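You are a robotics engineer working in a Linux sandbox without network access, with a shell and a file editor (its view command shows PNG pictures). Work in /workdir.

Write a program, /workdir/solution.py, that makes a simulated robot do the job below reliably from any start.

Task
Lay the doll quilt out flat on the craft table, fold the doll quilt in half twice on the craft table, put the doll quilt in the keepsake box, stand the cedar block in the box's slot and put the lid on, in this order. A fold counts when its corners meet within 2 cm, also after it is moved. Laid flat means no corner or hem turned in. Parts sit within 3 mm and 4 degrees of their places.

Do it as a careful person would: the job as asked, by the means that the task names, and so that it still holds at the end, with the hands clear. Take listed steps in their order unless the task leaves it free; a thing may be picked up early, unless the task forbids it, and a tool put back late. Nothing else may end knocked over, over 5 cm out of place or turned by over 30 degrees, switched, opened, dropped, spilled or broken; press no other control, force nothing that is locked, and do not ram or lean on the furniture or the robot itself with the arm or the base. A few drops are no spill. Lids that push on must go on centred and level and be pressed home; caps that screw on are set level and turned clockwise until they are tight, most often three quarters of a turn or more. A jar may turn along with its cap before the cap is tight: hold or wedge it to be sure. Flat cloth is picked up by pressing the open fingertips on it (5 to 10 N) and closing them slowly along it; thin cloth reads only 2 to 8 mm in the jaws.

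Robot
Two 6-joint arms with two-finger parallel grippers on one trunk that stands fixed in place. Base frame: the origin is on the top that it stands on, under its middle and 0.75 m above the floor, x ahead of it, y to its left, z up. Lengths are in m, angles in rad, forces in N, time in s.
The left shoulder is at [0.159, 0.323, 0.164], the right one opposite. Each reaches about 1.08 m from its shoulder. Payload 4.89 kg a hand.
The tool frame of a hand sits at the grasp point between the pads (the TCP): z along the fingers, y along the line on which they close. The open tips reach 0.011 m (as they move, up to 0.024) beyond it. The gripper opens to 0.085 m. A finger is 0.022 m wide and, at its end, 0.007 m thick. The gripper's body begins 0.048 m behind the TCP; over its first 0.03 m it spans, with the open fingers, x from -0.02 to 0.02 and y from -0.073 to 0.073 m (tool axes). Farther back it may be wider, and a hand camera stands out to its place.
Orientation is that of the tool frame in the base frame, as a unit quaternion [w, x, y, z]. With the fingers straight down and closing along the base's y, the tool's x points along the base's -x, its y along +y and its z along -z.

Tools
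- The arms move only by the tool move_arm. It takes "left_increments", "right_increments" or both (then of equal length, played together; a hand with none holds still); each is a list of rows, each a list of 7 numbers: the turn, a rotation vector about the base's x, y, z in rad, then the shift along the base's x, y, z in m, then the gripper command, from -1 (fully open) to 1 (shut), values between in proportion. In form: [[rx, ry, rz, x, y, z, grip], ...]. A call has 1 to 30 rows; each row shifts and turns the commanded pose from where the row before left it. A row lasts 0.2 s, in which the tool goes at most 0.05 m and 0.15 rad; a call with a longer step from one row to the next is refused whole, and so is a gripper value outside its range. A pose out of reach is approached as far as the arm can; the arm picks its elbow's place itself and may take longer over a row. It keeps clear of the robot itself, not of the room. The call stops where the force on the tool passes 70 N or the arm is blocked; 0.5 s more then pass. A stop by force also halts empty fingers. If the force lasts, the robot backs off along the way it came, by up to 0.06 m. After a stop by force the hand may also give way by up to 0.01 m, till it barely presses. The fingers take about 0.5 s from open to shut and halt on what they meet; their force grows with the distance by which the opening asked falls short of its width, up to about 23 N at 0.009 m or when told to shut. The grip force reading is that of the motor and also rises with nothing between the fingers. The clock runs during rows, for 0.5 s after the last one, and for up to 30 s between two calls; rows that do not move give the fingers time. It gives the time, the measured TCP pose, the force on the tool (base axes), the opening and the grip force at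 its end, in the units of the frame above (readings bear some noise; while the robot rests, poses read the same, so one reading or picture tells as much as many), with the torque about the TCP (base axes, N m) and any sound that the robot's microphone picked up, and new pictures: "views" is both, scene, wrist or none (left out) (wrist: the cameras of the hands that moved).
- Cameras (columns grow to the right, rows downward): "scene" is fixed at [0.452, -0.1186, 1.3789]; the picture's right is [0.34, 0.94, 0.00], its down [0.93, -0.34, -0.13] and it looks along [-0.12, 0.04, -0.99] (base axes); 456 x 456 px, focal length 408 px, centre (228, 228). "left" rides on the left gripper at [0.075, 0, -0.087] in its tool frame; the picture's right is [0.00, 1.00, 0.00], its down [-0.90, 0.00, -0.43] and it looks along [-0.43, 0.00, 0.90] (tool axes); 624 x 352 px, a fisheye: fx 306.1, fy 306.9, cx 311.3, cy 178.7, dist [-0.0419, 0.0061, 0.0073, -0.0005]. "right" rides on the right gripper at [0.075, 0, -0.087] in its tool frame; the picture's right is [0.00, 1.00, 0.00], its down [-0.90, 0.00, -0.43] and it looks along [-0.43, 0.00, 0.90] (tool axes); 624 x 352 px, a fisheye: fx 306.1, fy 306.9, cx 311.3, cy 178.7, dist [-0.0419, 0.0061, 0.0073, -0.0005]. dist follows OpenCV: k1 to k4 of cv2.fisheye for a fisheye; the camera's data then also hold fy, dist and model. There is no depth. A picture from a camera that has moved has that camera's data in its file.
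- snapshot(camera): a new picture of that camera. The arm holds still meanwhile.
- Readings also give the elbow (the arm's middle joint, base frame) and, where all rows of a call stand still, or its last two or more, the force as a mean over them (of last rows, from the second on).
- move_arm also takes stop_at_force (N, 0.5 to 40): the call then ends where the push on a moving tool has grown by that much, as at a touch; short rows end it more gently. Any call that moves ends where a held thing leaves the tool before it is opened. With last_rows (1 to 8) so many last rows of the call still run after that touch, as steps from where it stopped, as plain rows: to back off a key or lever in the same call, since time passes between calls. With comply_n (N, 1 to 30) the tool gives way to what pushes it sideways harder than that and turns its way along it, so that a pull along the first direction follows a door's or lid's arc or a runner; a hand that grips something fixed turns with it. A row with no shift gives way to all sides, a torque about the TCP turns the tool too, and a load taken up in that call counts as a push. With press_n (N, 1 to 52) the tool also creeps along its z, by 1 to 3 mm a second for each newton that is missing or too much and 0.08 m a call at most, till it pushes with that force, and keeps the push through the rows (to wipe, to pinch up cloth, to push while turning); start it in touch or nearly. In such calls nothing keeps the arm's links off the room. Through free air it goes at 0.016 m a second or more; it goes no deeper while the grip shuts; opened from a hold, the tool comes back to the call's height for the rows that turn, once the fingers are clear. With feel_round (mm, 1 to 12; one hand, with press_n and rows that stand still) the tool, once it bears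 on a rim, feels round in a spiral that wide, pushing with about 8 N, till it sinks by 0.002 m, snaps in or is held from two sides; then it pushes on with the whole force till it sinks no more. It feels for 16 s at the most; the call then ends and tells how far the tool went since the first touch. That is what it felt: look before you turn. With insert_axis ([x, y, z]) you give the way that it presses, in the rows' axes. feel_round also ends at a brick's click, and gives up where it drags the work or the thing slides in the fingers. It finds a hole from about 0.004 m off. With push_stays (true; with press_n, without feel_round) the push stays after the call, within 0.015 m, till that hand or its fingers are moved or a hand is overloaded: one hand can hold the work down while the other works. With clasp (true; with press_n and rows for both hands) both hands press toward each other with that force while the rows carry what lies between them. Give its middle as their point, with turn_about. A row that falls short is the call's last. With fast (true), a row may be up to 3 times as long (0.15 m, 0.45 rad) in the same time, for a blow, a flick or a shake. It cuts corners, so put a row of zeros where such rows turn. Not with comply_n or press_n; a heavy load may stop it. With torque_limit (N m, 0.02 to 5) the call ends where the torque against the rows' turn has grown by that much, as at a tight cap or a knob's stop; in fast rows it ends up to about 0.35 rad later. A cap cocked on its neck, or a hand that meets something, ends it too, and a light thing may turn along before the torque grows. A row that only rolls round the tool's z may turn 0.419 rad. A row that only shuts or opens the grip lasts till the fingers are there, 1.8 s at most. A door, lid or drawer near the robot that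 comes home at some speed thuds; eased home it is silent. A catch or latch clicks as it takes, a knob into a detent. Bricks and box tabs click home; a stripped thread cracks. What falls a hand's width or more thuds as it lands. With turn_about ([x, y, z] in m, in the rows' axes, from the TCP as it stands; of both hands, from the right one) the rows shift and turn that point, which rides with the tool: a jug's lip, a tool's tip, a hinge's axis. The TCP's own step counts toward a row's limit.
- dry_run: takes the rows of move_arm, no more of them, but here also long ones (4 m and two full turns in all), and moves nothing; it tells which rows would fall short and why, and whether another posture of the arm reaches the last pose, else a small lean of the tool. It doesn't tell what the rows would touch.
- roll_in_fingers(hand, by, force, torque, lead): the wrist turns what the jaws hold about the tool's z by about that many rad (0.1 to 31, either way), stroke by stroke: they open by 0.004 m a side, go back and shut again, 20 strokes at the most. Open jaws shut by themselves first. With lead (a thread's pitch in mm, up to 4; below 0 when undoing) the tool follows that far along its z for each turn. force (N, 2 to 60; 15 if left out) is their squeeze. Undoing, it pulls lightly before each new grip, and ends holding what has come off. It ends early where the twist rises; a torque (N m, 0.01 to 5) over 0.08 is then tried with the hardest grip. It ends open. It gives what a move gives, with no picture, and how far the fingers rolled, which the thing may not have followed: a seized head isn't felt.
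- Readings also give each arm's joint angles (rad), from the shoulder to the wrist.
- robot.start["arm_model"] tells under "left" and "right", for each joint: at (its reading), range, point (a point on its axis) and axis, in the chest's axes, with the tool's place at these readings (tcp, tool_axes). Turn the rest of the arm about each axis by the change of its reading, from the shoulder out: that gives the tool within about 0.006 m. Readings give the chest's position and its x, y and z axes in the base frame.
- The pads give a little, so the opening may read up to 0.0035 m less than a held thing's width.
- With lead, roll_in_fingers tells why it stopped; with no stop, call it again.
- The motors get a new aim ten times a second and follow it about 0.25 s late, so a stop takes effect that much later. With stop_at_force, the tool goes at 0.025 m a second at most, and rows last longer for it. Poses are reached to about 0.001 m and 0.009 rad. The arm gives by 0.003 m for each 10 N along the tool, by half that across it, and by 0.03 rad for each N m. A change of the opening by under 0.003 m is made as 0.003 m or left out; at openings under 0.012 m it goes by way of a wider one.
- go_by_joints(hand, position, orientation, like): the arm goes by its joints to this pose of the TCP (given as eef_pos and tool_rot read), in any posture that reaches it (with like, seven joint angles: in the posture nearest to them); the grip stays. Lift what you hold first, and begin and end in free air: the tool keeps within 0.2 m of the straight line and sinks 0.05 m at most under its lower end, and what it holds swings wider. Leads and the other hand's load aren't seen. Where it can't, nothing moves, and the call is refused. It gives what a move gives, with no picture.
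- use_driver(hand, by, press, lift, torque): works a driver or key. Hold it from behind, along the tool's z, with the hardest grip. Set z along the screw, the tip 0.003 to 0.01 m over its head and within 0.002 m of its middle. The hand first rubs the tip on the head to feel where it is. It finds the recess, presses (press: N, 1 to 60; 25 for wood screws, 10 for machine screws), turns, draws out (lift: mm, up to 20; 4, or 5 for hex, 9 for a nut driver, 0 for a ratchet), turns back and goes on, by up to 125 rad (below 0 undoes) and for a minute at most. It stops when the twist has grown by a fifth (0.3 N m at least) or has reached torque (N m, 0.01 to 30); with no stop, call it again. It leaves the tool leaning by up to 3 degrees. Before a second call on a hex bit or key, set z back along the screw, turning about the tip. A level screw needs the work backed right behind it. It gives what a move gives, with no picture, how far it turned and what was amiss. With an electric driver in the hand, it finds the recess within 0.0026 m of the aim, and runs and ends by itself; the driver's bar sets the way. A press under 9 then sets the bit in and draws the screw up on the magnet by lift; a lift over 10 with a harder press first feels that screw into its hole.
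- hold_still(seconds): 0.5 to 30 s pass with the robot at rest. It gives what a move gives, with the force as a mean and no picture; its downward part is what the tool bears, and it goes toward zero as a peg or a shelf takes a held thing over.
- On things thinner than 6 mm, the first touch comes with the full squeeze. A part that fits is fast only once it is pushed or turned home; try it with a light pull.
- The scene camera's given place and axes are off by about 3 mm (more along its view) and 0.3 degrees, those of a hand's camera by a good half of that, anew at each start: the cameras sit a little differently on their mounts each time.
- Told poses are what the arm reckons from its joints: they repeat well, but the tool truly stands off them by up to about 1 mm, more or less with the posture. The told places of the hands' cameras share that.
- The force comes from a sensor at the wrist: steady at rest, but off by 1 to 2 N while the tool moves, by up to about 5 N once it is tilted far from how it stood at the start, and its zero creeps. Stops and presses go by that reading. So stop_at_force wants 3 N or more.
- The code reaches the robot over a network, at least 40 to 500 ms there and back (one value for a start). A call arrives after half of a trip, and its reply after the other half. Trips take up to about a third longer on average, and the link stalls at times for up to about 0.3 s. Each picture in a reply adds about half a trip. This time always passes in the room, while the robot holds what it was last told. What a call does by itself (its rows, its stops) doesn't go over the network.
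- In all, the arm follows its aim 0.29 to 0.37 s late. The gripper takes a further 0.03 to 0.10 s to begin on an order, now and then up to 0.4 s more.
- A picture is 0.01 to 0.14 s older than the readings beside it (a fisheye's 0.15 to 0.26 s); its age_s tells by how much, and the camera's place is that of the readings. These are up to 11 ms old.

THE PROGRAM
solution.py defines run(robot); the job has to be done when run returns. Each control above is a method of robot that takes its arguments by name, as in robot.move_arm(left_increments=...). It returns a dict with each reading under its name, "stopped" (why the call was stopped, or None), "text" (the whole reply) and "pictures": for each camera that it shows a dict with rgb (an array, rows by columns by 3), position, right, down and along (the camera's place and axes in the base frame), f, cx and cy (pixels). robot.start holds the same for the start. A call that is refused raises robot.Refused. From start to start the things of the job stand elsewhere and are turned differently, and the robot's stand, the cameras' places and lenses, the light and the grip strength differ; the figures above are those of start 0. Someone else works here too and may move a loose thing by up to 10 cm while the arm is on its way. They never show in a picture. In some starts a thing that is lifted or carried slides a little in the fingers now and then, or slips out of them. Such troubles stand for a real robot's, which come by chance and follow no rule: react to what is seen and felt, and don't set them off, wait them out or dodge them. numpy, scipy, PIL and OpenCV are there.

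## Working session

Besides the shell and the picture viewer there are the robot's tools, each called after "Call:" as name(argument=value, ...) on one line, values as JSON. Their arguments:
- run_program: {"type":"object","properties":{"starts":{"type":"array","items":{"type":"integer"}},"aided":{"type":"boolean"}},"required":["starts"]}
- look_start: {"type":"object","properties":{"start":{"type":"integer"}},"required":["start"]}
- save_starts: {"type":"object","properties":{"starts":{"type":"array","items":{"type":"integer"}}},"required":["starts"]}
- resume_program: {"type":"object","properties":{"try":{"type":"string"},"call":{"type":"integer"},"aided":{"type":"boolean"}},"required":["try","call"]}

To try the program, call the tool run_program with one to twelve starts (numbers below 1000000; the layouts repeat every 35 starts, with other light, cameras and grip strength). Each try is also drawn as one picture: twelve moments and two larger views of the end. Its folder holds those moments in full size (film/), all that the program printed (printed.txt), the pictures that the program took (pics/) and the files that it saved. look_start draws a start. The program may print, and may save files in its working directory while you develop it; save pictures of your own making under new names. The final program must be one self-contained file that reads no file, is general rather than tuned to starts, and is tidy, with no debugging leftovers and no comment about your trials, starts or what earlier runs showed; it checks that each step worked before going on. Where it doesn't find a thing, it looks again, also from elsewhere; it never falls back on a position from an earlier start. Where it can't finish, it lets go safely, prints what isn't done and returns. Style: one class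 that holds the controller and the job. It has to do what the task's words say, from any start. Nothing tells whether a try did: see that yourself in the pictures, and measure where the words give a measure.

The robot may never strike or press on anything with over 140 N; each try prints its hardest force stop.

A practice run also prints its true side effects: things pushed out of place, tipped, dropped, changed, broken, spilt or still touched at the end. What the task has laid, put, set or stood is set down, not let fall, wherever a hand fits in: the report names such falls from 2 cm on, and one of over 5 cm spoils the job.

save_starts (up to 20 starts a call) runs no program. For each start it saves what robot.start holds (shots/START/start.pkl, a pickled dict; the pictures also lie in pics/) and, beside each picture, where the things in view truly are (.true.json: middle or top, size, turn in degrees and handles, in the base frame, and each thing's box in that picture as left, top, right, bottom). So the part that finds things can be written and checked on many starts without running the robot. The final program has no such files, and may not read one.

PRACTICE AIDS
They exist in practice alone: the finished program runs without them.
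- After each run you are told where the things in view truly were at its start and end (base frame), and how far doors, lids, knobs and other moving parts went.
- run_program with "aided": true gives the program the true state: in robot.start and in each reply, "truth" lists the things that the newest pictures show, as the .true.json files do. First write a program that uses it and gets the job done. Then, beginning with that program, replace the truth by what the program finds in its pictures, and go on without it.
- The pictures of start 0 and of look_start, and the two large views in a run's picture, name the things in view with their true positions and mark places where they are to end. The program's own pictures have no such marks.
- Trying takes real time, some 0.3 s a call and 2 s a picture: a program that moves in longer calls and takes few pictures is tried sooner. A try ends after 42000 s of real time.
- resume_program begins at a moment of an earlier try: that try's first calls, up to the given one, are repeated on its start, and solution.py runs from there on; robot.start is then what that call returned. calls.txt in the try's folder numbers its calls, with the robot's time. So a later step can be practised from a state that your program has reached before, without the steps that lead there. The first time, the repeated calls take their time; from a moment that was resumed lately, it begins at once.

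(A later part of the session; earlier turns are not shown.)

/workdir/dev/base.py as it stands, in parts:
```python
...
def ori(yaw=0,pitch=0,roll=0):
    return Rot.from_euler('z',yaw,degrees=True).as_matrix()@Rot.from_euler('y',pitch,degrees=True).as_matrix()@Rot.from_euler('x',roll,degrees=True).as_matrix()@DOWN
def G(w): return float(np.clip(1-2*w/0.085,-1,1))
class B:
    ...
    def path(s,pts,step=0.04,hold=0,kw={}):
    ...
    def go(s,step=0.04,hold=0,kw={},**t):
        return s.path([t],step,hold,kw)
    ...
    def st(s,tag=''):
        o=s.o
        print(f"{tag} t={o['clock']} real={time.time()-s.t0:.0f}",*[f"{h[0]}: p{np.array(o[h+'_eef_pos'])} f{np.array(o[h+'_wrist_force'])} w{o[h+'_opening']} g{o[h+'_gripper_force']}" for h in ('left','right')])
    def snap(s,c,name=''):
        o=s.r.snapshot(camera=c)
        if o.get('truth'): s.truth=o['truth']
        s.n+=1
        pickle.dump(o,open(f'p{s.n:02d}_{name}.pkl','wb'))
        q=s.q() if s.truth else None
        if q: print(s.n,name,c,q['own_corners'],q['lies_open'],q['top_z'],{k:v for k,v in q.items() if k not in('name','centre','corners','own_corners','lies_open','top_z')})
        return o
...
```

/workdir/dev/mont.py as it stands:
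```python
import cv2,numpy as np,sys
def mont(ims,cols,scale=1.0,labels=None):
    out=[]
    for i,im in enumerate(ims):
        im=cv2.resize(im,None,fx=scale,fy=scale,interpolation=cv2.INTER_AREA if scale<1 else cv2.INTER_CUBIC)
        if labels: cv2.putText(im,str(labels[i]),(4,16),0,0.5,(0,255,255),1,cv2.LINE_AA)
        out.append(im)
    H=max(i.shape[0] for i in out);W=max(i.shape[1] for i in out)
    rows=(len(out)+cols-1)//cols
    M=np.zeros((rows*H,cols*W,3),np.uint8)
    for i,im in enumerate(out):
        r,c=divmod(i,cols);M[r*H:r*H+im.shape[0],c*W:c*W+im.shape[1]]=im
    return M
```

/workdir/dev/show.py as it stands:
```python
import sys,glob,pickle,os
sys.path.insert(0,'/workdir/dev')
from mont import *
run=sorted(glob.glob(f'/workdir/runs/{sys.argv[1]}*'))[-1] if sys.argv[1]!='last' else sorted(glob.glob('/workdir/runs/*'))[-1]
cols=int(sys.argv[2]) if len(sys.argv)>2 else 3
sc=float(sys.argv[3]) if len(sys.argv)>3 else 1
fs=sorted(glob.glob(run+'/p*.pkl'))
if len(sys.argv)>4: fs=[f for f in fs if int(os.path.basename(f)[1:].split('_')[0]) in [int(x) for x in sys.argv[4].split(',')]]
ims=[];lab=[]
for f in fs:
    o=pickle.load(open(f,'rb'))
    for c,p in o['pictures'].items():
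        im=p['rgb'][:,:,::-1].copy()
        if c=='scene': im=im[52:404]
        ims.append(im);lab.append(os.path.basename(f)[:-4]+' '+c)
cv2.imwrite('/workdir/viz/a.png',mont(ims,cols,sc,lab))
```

Call:
run_program(starts=[26], aided=true)

```text
start 26: the program ran to its end; ended at 73 s after 45 calls; force stops 0; side effects: none; picture: runs/006_start26/film.png
truly, at the start (base frame, m): doll quilt middle [0.477, 0.092, 0.02], its own corners [[0.492, 0.048, 0.001], [0.572, 0.166, 0.016], [0.513, 0.234, 0.001], [0.388, 0.005, 0.005]], 31% lying open; craft table top [0.29, 0.1, 0.0], turned 90.0 degrees; keepsake box top [0.486, -0.168, 0.006], turned -16.0 degrees; keepsake box middle [0.491, -0.149, 0.032], turned -16.0 degrees; cedar block middle [0.681, 0.455, 0.009], turned -63.0 degrees; keepsake box lid middle [0.38, 0.484, 0.022], turned 99.0 degrees
truly, at the end (base frame, m): doll quilt middle [0.483, 0.112, 0.018], its own corners [[0.492, 0.048, 0.001], [0.573, 0.166, 0.016], [0.525, 0.275, 0.001], [0.305, 0.056, 0.001]], 34% lying open; craft table top [0.29, 0.1, 0.0], turned 90.0 degrees; keepsake box top [0.486, -0.168, 0.006], turned -16.0 degrees; keepsake box middle [0.491, -0.149, 0.032], turned -16.0 degrees; cedar block middle [0.681, 0.455, 0.009], turned -63.0 degrees; keepsake box lid middle [0.38, 0.484, 0.022], turned 99.0 degrees; cedar block board middle [0.612, 0.438, 0.004], turned 96.0 degrees
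0.212 0.018] f[ 0.1 -0.5  4.3] w0.0689 g1.0 r: p[ 0.549 -0.35   0.3  ] f[-0.2  0.  -0.3] w0.0853 g0.1
4 Btouch left [[0.492, 0.048, 0.001], [0.572, 0.166, 0.016], [0.509, 0.242, 0.001], [0.383, 0.004, 0.003]] 0.31 0.056 {}
pinch t=32.6 real=61 l: p[0.474 0.212 0.026] f[ 1.4 -0.7  5.5] w0.0035 g3.5 r: p[ 0.549 -0.35   0.3  ] f[ 0.3  0.1 -0.1] w0.0853 g0.1
5 Bpinch left [[0.492, 0.048, 0.001], [0.572, 0.166, 0.015], [0.484, 0.217, 0.0], [0.349, 0.007, 0.001]] 0.32 0.056 {}
lift t=34.6 real=69 l: p[0.473 0.212 0.068] f[ 0.3 -0.1 -0.7] w0.0027 g28.5 r: p[ 0.549 -0.35   0.3  ] f[0.2 0.1 0.2] w0.0853 g0.1
6 Blift left [[0.492, 0.048, 0.001], [0.572, 0.166, 0.014], [0.493, 0.213, 0.032], [0.346, 0.009, 0.001]] 0.31 0.078 {}
   stopped stopped in row 1 (left hand): the force on the tool changed by as much as was asked; the commanded pose now li
touch C t=43.0 real=87 l: p[0.495 0.21  0.017] f[-0.1  0.1  2.6] w0.0705 g0.5 r: p[ 0.549 -0.35   0.3  ] f[0.  0.2 0. ] w0.0853 g0.1
7 Ctouch left [[0.492, 0.048, 0.001], [0.572, 0.166, 0.015], [0.51, 0.232, 0.001], [0.346, 0.008, 0.001]] 0.33 0.056 {}
pinch t=47.5 real=102 l: p[0.496 0.209 0.026] f[-0.6  0.4  7.7] w0.0035 g28.5 r: p[ 0.549 -0.35   0.3  ] f[ 0.1  0.1 -0.3] w0.0853 g0.0
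8 Cpinch left [[0.492, 0.048, 0.001], [0.572, 0.165, 0.017], [0.474, 0.235, 0.005], [0.313, 0.035, 0.001]] 0.33 0.056 {}
lift t=48.8 real=108 l: p[0.495 0.21  0.067] f[-0.3 -1.  -0.3] w0.0035 g28.7 r: p[ 0.549 -0.35   0.3  ] f[-0.3  0.3 -0.1] w0.0853 g0.1
9 Clift left [[0.492, 0.048, 0.001], [0.573, 0.166, 0.016], [0.473, 0.236, 0.047], [0.309, 0.042, 0.001]] 0.32 0.08 {}
   stopped stopped in row 1 (left hand): the force on the tool changed by as much as was asked; the commanded pose now li
touch D t=59.3 real=130 l: p[0.472 0.227 0.021] f[-0.6  0.5  2.3] w0.0707 g0.9 r: p[ 0.549 -0.35   0.3  ] f[0.  0.1 0. ] w0.0853 g0.1
10 Dtouch left [[0.492, 0.048, 0.001], [0.573, 0.166, 0.017], [0.511, 0.268, 0.001], [0.31, 0.041, 0.001]] 0.35 0.056 {}
pinch t=67.8 real=159 l: p[0.472 0.227 0.028] f[ 1.9 -1.1  6.7] w0.0041 g5.7 r: p[ 0.549 -0.35   0.3  ] f[ 0.2  0.  -0.2] w0.0853 g0.1
11 Dpinch left [[0.492, 0.048, 0.001], [0.573, 0.166, 0.016], [0.489, 0.275, 0.05], [0.306, 0.05, 0.001]] 0.32 0.056 {}
lift t=69.2 real=164 l: p[0.47  0.228 0.068] f[ 0.4 -0.5 -0.5] w0.0041 g4.6 r: p[ 0.549 -0.35   0.3  ] f[ 0.   0.2 -0.2] w0.0853 g0.0
12 Dlift left [[0.492, 0.048, 0.001], [0.573, 0.166, 0.016], [0.513, 0.264, 0.087], [0.305, 0.057, 0.001]] 0.32 0.088 {}
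```

```bash
cd /workdir; python3 dev/show.py last 3; grep -v stopped runs/006*/printed.txt | cut -c1-130
```

```text
touch A t=8.5 real=8 l: p[0.488 0.21  0.024] f[-0.8 -0.5  1.8] w0.0451 g0.0 r: p[ 0.549 -0.35   0.3  ] f[0.  0.2 0.2] w0.0853 g0.1
1 Atouch left [[0.492, 0.048, 0.001], [0.572, 0.166, 0.016], [0.515, 0.236, 0.001], [0.388, 0.005, 0.005]] 0.31 0.056 {}
pinch t=12.5 real=19 l: p[0.487 0.21  0.026] f[ 0.7 -0.1  5.6] w0.0024 g24.5 r: p[ 0.549 -0.35   0.3  ] f[ 0.  -0.1 -0.2] w0.0853 
2 Apinch left [[0.492, 0.048, 0.001], [0.572, 0.166, 0.015], [0.506, 0.229, 0.021], [0.387, 0.004, 0.005]] 0.3 0.056 {}
lift t=13.8 real=24 l: p[0.487 0.21  0.068] f[0.4 0.  0.5] w0.0024 g24.7 r: p[ 0.549 -0.35   0.3  ] f[0.1 0.1 0.1] w0.0853 g0.2
3 Alift left [[0.492, 0.048, 0.001], [0.572, 0.166, 0.016], [0.505, 0.229, 0.063], [0.382, 0.004, 0.003]] 0.29 0.063 {}
touch B t=24.1 real=40 l: p[0.475 0.212 0.018] f[ 0.1 -0.5  4.3] w0.0689 g1.0 r: p[ 0.549 -0.35   0.3  ] f[-0.2  0.  -0.3] w0.0853
4 Btouch left [[0.492, 0.048, 0.001], [0.572, 0.166, 0.016], [0.509, 0.242, 0.001], [0.383, 0.004, 0.003]] 0.31 0.056 {}
pinch t=32.6 real=61 l: p[0.474 0.212 0.026] f[ 1.4 -0.7  5.5] w0.0035 g3.5 r: p[ 0.549 -0.35   0.3  ] f[ 0.3  0.1 -0.1] w0.0853 g
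5 Bpinch left [[0.492, 0.048, 0.001], [0.572, 0.166, 0.015], [0.484, 0.217, 0.0], [0.349, 0.007, 0.001]] 0.32 0.056 {}
lift t=34.6 real=69 l: p[0.473 0.212 0.068] f[ 0.3 -0.1 -0.7] w0.0027 g28.5 r: p[ 0.549 -0.35   0.3  ] f[0.2 0.1 0.2] w0.0853 g0.1
6 Blift left [[0.492, 0.048, 0.001], [0.572, 0.166, 0.014], [0.493, 0.213, 0.032], [0.346, 0.009, 0.001]] 0.31 0.078 {}
touch C t=43.0 real=87 l: p[0.495 0.21  0.017] f[-0.1  0.1  2.6] w0.0705 g0.5 r: p[ 0.549 -0.35   0.3  ] f[0.  0.2 0. ] w0.0853 g0
7 Ctouch left [[0.492, 0.048, 0.001], [0.572, 0.166, 0.015], [0.51, 0.232, 0.001], [0.346, 0.008, 0.001]] 0.33 0.056 {}
pinch t=47.5 real=102 l: p[0.496 0.209 0.026] f[-0.6  0.4  7.7] w0.0035 g28.5 r: p[ 0.549 -0.35   0.3  ] f[ 0.1  0.1 -0.3] w0.0853
8 Cpinch left [[0.492, 0.048, 0.001], [0.572, 0.165, 0.017], [0.474, 0.235, 0.005], [0.313, 0.035, 0.001]] 0.33 0.056 {}
lift t=48.8 real=108 l: p[0.495 0.21  0.067] f[-0.3 -1.  -0.3] w0.0035 g28.7 r: p[ 0.549 -0.35   0.3  ] f[-0.3  0.3 -0.1] w0.0853 
9 Clift left [[0.492, 0.048, 0.001], [0.573, 0.166, 0.016], [0.473, 0.236, 0.047], [0.309, 0.042, 0.001]] 0.32 0.08 {}
touch D t=59.3 real=130 l: p[0.472 0.227 0.021] f[-0.6  0.5  2.3] w0.0707 g0.9 r: p[ 0.549 -0.35   0.3  ] f[0.  0.1 0. ] w0.0853 g
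10 Dtouch left [[0.492, 0.048, 0.001], [0.573, 0.166, 0.017], [0.511, 0.268, 0.001], [0.31, 0.041, 0.001]] 0.35 0.056 {}
pinch t=67.8 real=159 l: p[0.472 0.227 0.028] f[ 1.9 -1.1  6.7] w0.0041 g5.7 r: p[ 0.549 -0.35   0.3  ] f[ 0.2  0.  -0.2] w0.0853 
11 Dpinch left [[0.492, 0.048, 0.001], [0.573, 0.166, 0.016], [0.489, 0.275, 0.05], [0.306, 0.05, 0.001]] 0.32 0.056 {}
lift t=69.2 real=164 l: p[0.47  0.228 0.068] f[ 0.4 -0.5 -0.5] w0.0041 g4.6 r: p[ 0.549 -0.35   0.3  ] f[ 0.   0.2 -0.2] w0.0853 g
12 Dlift left [[0.492, 0.048, 0.001], [0.573, 0.166, 0.016], [0.513, 0.264, 0.087], [0.305, 0.057, 0.001]] 0.32 0.088 {}
```

View /workdir/viz/a.png

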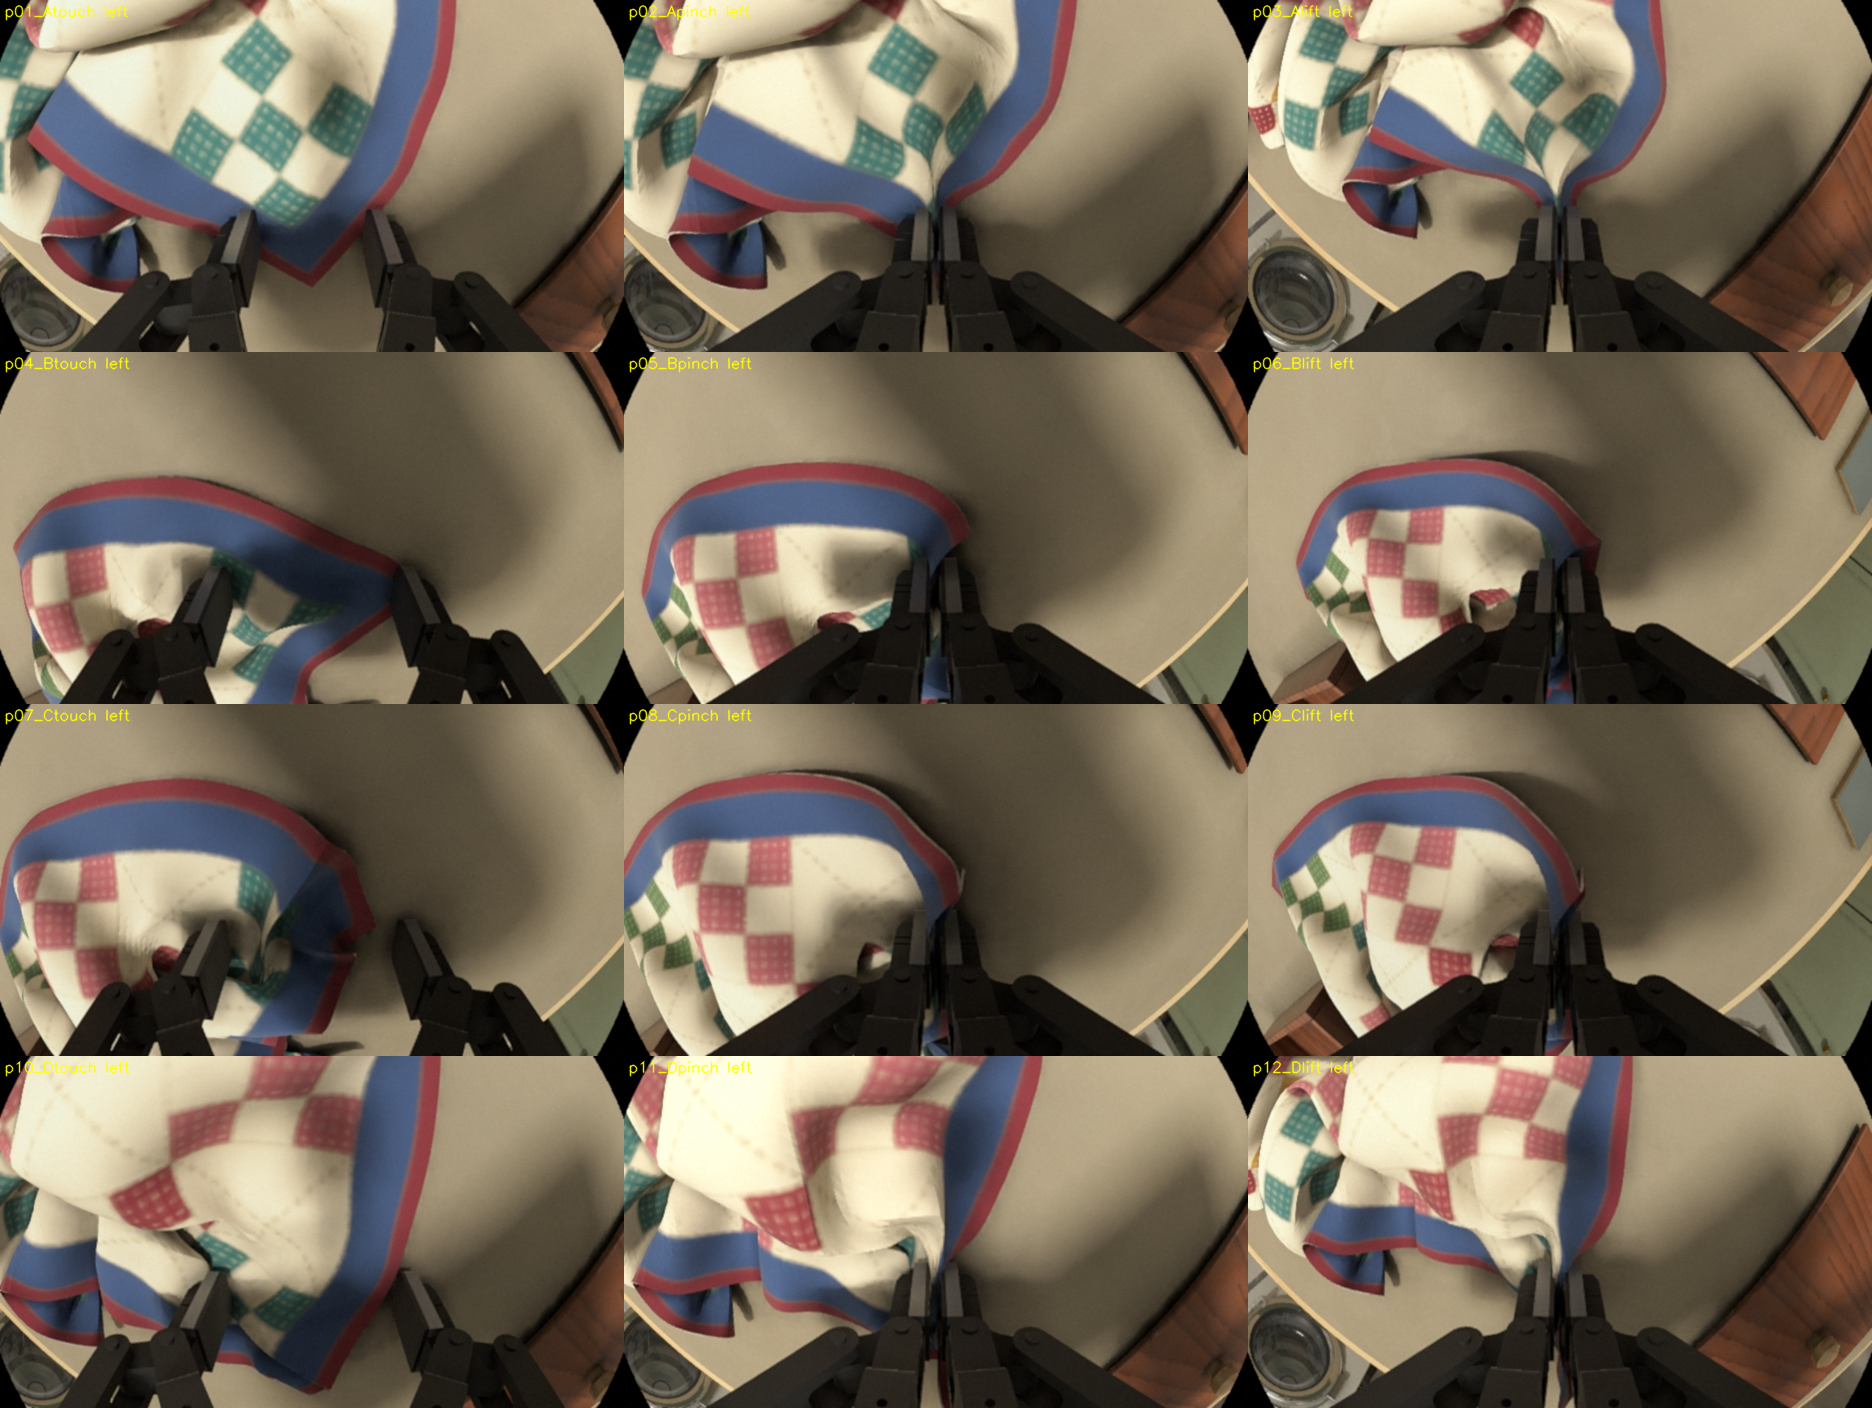

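```bash
cd /workdir; cat > solution.py <<'E'
import sys;sys.path.insert(0,'/workdir/dev')
from base import *
def run(robot):
    b=B(robot)
    b.go(left=([0.45,0.15,0.2],None,1));b.st()
    b.go(left=([0.42,0.1,0.4],None,None));b.st()
    b.snap('scene','lift')
    b.go(left=([0.42,0.1,0.62],ori(90,45),None),right=([0.42,-0.28,0.35],ori(-90,85),-1),hold=3);b.st()
    b.snap('right','hang');b.snap('left','hang');b.snap('scene','hang')
    b.go(right=([0.42,-0.28,0.2],ori(-90,85),-1));b.st()
    b.snap('right','hang')
    b.go(left=([0.62,0.1,0.62],ori(90,45),None),right=([0.55,-0.35,0.3],ori(0),-1));b.st()
    b.go(left=([0.62,0.1,0.45],ori(135,20),None));b.st()
    b.go(left=([0.2,0.1,0.035],ori(170,0),None));b.st()
    b.go(left=(None,None,G(0.04)),hold=2)
    b.go(left=([0.2,0.1,0.2],None,None))
    b.go(left=([0.55,0.1,0.35],ori(0,25),None))
    b.snap('left','laid')
    b.go(left=([0.45,0.6,0.35],ori(0),None))
    b.snap('scene','laid');b.st()
E
cat runs/006*/calls.txt | head -12
```

```text
1 3.9 s move_arm
2 5.8 s move_arm
3 7.0 s move_arm
4 8.5 s move_arm
5 8.7 s snapshot
6 12.5 s move_arm
7 12.6 s snapshot
8 13.8 s move_arm
9 13.9 s snapshot
10 14.9 s move_arm
11 16.9 s move_arm
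12 18.0 s move_arm
```

Call:
resume_program(try="006_start26", call=8, aided=true)

```text
start 26: the program ran to its end; ended at 44 s after 18 calls; force stops 0; side effects: none; picture: runs/007_start26/film.png
truly, at the start (base frame, m): doll quilt middle [0.477, 0.092, 0.02], its own corners [[0.492, 0.048, 0.001], [0.572, 0.166, 0.016], [0.513, 0.234, 0.001], [0.388, 0.005, 0.005]], 31% lying open; craft table top [0.29, 0.1, 0.0], turned 90.0 degrees; keepsake box top [0.486, -0.168, 0.006], turned -16.0 degrees; keepsake box middle [0.491, -0.149, 0.032], turned -16.0 degrees; cedar block middle [0.681, 0.455, 0.009], turned -63.0 degrees; keepsake box lid middle [0.38, 0.484, 0.022], turned 99.0 degrees
truly, at the end (base frame, m): doll quilt middle [0.508, 0.087, 0.015], its own corners [[0.675, 0.06, 0.001], [0.53, 0.089, 0.003], [0.309, 0.133, 0.001], [0.446, 0.073, 0.001]], 33% lying open; craft table top [0.29, 0.1, 0.0], turned 90.0 degrees; keepsake box top [0.486, -0.168, 0.006], turned -16.0 degrees; keepsake box middle [0.491, -0.149, 0.032], turned -16.0 degrees; cedar block middle [0.681, 0.455, 0.009], turned -63.0 degrees; keepsake box lid middle [0.38, 0.484, 0.022], turned 99.0 degrees; cedar block board middle [0.612, 0.438, 0.004], turned 96.0 degrees
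 t=15.3 real=4 l: p[0.45  0.151 0.2  ] f[ 0.2 -0.3 -0.3] w0.0024 g24.1 r: p[ 0.549 -0.35   0.3  ] f[-0.1  0.   0. ] w0.0853 g0.0
 t=17.3 real=9 l: p[0.42  0.1   0.401] f[ 0.4  0.  -0.6] w0.0024 g24.6 r: p[ 0.549 -0.35   0.3  ] f[0.  0.3 0.3] w0.0853 g0.0
1 lift scene [[0.471, 0.029, 0.001], [0.377, 0.095, 0.061], [0.439, 0.119, 0.396], [0.392, 0.13, 0.085]] 0.12 0.396 {}
 t=21.9 real=24 l: p[0.42  0.101 0.619] f[ 0.6 -0.7 -0.7] w0.0024 g24.4 r: p[ 0.42  -0.28   0.351] f[0.4 0.3 1.1] w0.0853 g0.0
2 hang right [[0.461, 0.058, 0.168], [0.406, 0.062, 0.302], [0.419, 0.116, 0.597], [0.348, 0.088, 0.329]] 0.1 0.633 {}
3 hang left [[0.462, 0.057, 0.168], [0.409, 0.065, 0.302], [0.419, 0.116, 0.597], [0.354, 0.074, 0.327]] 0.1 0.633 {}
4 hang scene [[0.463, 0.059, 0.168], [0.413, 0.07, 0.302], [0.419, 0.116, 0.597], [0.362, 0.068, 0.326]] 0.1 0.633 {}
 t=24.0 real=34 l: p[0.42  0.101 0.619] f[ 0.5 -0.6 -0.9] w0.0024 g24.7 r: p[ 0.42 -0.28  0.2 ] f[0.4 0.7 1.3] w0.0853 g0.0
5 hang right [[0.464, 0.059, 0.168], [0.41, 0.068, 0.301], [0.419, 0.116, 0.597], [0.357, 0.073, 0.327]] 0.1 0.633 {}
 t=27.9 real=49 l: p[0.62  0.1   0.619] f[ 0.8 -0.4  0.1] w0.0024 g24.2 r: p[ 0.55 -0.35  0.3 ] f[-0.4  0.2 -0.1] w0.0853 g0.1
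 t=30.1 real=57 l: p[0.62 0.1  0.45] f[0.3 0.  0.1] w0.0024 g24.4 r: p[ 0.55 -0.35  0.3 ] f[-0.3 -0.1  0.2] w0.0853 g0.1
   ! left hand out of reach, approached as far as the arm can: row 8 (row 8: joint 6 at its end (1 is at the shoulder); short by 0.036 m and 0.052 rad)
 t=32.5 real=65 l: p[0.422 0.101 0.253] f[1.  0.  0.2] w0.0024 g24.4 r: p[ 0.55 -0.35  0.3 ] f[-0.2  0.   0.1] w0.0853 g0.1
   ! left hand out of reach, approached as far as the arm can: row 1 (row 1: joint 6 at its end (1 is at the shoulder); short by 0.02 m and 0.017 rad)
6 laid left [[0.675, 0.06, 0.001], [0.53, 0.089, 0.003], [0.309, 0.133, 0.001], [0.446, 0.073, 0.001]] 0.33 0.059 {}
7 laid scene [[0.675, 0.06, 0.001], [0.53, 0.089, 0.003], [0.309, 0.133, 0.001], [0.446, 0.073, 0.001]] 0.33 0.059 {}
 t=43.3 real=76 l: p[0.45  0.6   0.351] f[ 0.3 -0.9  0.3] w0.0405 g0.0 r: p[ 0.55  -0.351  0.301] f[-0.6  0.1  0.2] w0.0853 g0.0
```

```bash
cd /workdir; python3 dev/show.py last 3
```

```text
(no output)
```

View /workdir/viz/a.png

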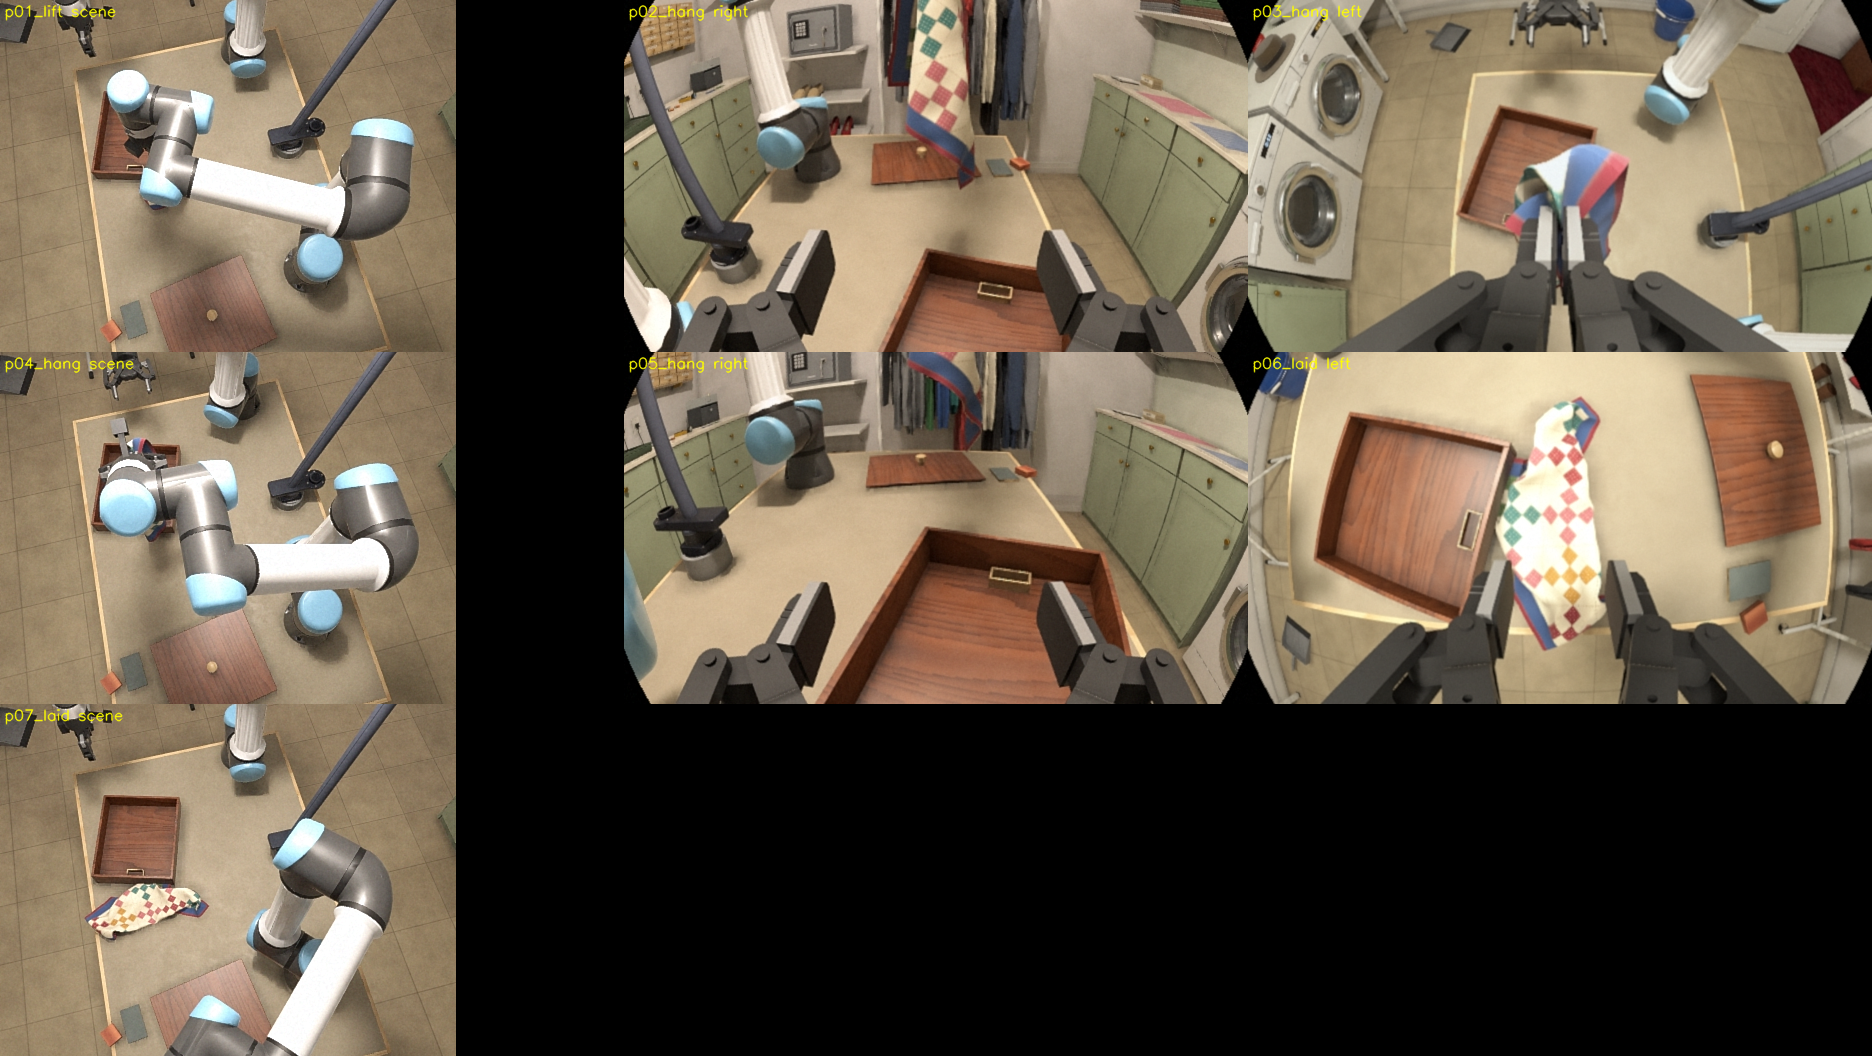

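```bash
cd /workdir; cat > dev/core.py <<'E'
import numpy as np, pickle, os, time, cv2
from scipy.spatial.transform import Rotation
np.set_printoptions(precision=3,suppress=True,linewidth=200)
HANDS=('left','right')
DOWN=np.diag([-1.,1,-1])
CAM=np.array([0.075,0,-0.087])
def attitude(yaw,pitch=0.,roll=0.):
    return Rotation.from_euler('ZYX',[yaw,pitch,roll],degrees=True).as_matrix()@DOWN
def grip(w): return 1.0 if w<=0 else float(np.clip(1-2*w/0.085,-1,1))
def wrap(a,period=360.): return (a+period/2)%period-period/2
def unit(a): return np.array([np.cos(np.radians(a)),np.sin(np.radians(a))])
def bearing(v): return float(np.degrees(np.arctan2(v[1],v[0])))
def project(pic,P):
    d=np.asarray(P,float)-pic['position']
    x,y,z=d@pic['right'],d@pic['down'],d@pic['along']
    if pic.get('model')=='fisheye':
        r=np.hypot(x,y)+1e-12; t=np.arctan2(r,z); k=pic['dist']; t2=t*t
        s=t*(1+t2*(k[0]+t2*(k[1]+t2*(k[2]+t2*k[3]))))/r
    else: s=1/np.maximum(z,1e-6)
    return np.stack([pic['cx']+pic['f']*x*s-0.5,pic['cy']+pic.get('fy',pic['f'])*y*s-0.5],-1)
def rays(pic,uv):
    uv=np.asarray(uv,float)+0.5
    x=(uv[...,0]-pic['cx'])/pic['f'];y=(uv[...,1]-pic['cy'])/pic.get('fy',pic['f'])
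    z=np.ones_like(x)
    if pic.get('model')=='fisheye':
        r=np.hypot(x,y)+1e-12;t=r.copy();k=pic['dist']
        for _ in range(6):
            t2=t*t;t=r/(1+t2*(k[0]+t2*(k[1]+t2*(k[2]+t2*k[3]))))
        x,y,z=x*np.sin(t)/r,y*np.sin(t)/r,np.cos(t)
    d=x[...,None]*pic['right']+y[...,None]*pic['down']+z[...,None]*pic['along']
    return d/np.linalg.norm(d,axis=-1,keepdims=True)
def onplane(pic,uv,z):
    d=rays(pic,uv);return pic['position']+d*((z-pic['position'][2])/d[...,2])[...,None]
def ortho(pic,c,half,res,z=0.,img=None):
    hx,hy=(half,half) if np.isscalar(half) else half
    xs=c[0]+np.arange(-hx,hx,res);ys=c[1]+np.arange(-hy,hy,res)
    X,Y=np.meshgrid(xs,ys,indexing='ij')
    uv=project(pic,np.stack([X,Y,np.full_like(X,z)],-1)).astype(np.float32)
    return cv2.remap(pic['rgb'] if img is None else img,uv[...,0],uv[...,1],cv2.INTER_CUBIC)
class C:
    def __init__(s,r):
        s.robot=r;s.state=r.start;s.n=0;s.t0=time.time();s.truth=r.start.get('truth')
        if 'left_opening' not in s.state: s.state=r.hold_still(seconds=0.5)
        s.jaw={h:(0. if s.state[h+'_opening']<0.012 else s.state[h+'_opening']) for h in HANDS}
    def heading(s,h,p):
        side=1 if h=='left' else -1
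        d=np.array(p[:2])-[0.06,0.42*side]
        return bearing(d)+side*np.degrees(np.arcsin(min(1,0.133/np.linalg.norm(d))))
    def yaw_for(s,h,p,yaw,period=360.):
        hd=s.heading(h,p);return hd+wrap(yaw-hd,period)
    def pose(s,h):
        q=s.state[h+'_tool_rot'];R=Rotation.from_quat(q[1:]+q[:1]).as_matrix()
        y,p,r=Rotation.from_matrix(R@DOWN).as_euler('ZYX',degrees=True)
        j=np.degrees(s.state[h+'_joint angles']);ref=(j[6]-j[0])*(1 if h=='left' else -1)
        return np.array([*s.state[h+'_eef_pos'],ref+wrap(y-ref),p,r])
    def send(s,rows,**kw):
        n=len(next(iter(rows.values())))
        for i in range(0,n,30):
            s.state=s.robot.move_arm(**{h+'_increments':[[float(x) for x in r] for r in v[i:i+30]] for h,v in rows.items()},**kw)
            if s.state.get('truth'): s.truth=s.state['truth']
            for l in s.state['text'].split('\n'):
                if 'reach' in l or 'sound' in l or 'heard' in l: print('   !',l)
            if s.state['stopped']:
                if 'as was asked' not in s.state['stopped']: print('   stopped',s.state['stopped'][:110])
                return False
        return True
    def move(s,speed=0.22,wait=0,jaw=None,opts={},**paths):
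        paths={h:np.atleast_2d(np.array(v,float)) for h,v in paths.items()}
        paths={h:np.vstack([s.pose(h),np.pad(v,((0,0),(0,6-v.shape[1])))]) for h,v in paths.items()}
        for h in paths:
            if jaw is not None: s.jaw[h]=jaw
        cost=np.max([np.maximum(np.linalg.norm(np.diff(v[:,:3],axis=0),axis=1)/(0.2*speed),np.linalg.norm(np.diff(v[:,3:],axis=0),axis=1)/7.5) for v in paths.values()],axis=0)
        rows={}
        for h,v in paths.items():
            P=[v[0]]
            for a,b,c in zip(v[:-1],v[1:],cost):
                n=max(1,int(np.ceil(c)));P+=[a+(b-a)*k/n for k in range(1,n+1)]
            P+=[P[-1]]*wait
            rows[h]=[[*Rotation.from_matrix(attitude(*b[3:])@attitude(*a[3:]).T).as_rotvec(),*(b-a)[:3],grip(s.jaw[h])] for a,b in zip(P[:-1],P[1:])]
        return s.send(rows,**opts)
    def shift(s,hands,d,**kw):
        return s.move(**{h:s.pose(h)+np.pad(d,(0,6-len(d))) for h in hands},**kw)
    def campose(s,c,yaw,tilt=0.):
        pitch=25.5-tilt
        return np.array([*(np.array(c)-attitude(yaw,pitch)@CAM),yaw,pitch,0])
    def q(s):
        r=[x for x in s.truth if x['name']=='doll quilt']
        return r[0] if r else None
    def T(s,name):
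        r=[x for x in s.truth if x['name']==name]
        return r[-1] if r else None
    def st(s,tag=''):
        o=s.state
        print(f"{tag} t={o['clock']} r={time.time()-s.t0:.0f}",*[f"{h[0]}: {np.round(s.pose(h)[:3],3)}{np.round(s.pose(h)[3:]).astype(int)} f{np.array(o[h+'_wrist_force'])} w{o[h+'_opening']}" for h in HANDS])
    def snap(s,c,name='',quiet=False):
        o=s.robot.snapshot(camera=c)
        if o.get('truth'): s.truth=o['truth']
        s.n+=1
        o['pose']={h:s.pose(h) for h in HANDS};o['jaw']={h:s.state[h+'_opening'] for h in HANDS}
        pickle.dump(o,open(f'p{s.n:02d}_{name}.pkl','wb'))
        q=s.q() if s.truth else None
        if q and not quiet: print(s.n,name,c,q['own_corners'],q['lies_open'],q['top_z'],{k:v for k,v in q.items() if k not in('name','centre','corners','own_corners','lies_open','top_z')})
        return o['pictures'][c]
    def touch(s,h,depth=0.03,force=4):
        return not s.shift([h],[0,0,-depth],opts=dict(stop_at_force=force))
    def pinch(s,hands,press=7,n=6):
        rows={h:[[0]*6+[g] for g in np.linspace(grip(s.jaw[h]),1,n+1)[1:]]+[[0]*6+[1]]*2 for h in hands}
        for h in hands: s.jaw[h]=0
        return s.send(rows,press_n=press)
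E
cat > solution.py <<'E'
import sys;sys.path.insert(0,'/workdir/dev')
from core import *
def run(robot):
    b=C(robot)
    T={x['name']:x for x in b.truth}
    b.move(left=[0.35,0.72,0.35,45],right=[0.35,-0.72,0.35,-45]);b.snap('scene','park',1)
    T.update({x['name']:x for x in b.truth})
    q=np.array(T['doll quilt']['centre']);bx=np.array(T['keepsake box']['centre']);c=np.array(T['cedar block']['centre']);l=np.array(T['keepsake box lid']['centre'])
    by=T['keepsake box']['yaw'];ly=T['keepsake box lid']['yaw']
    slot=bx[:2]+0.125*unit(by+90)
    def over(h,p,z,yaw): return b.campose([*(p[:2]+unit(yaw)*0.2*z),z],yaw)
    y=wrap(by,180);y2=wrap(ly,180)
    b.move(left=over('left',l,0.42,y2),right=over('right',bx,0.45,y));b.snap('left','lid',1);b.snap('right','box',1)
    y=b.yaw_for('right',slot,by+90,180)
    b.move(left=[*c[:2],0.15,0],right=[*slot,0.12,y]);b.snap('left','block',1);b.snap('right','slot',1)
    b.move(left=[*c[:2],0.12,-70],right=[*slot,0.16,y]);b.snap('left','block',1)
    b.move(left=over('left',q,0.36,0),right=[0.45,-0.5,0.3,0]);b.snap('left','quilt',1)
    b.move(left=over('left',q,0.30,-90));b.snap('left','quilt',1)
    b.move(left=[0.45,0.5,0.3,0],right=over('right',q,0.30,90));b.snap('right','quilt',1)
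    b.st()
E
```

```text
(no output)
```

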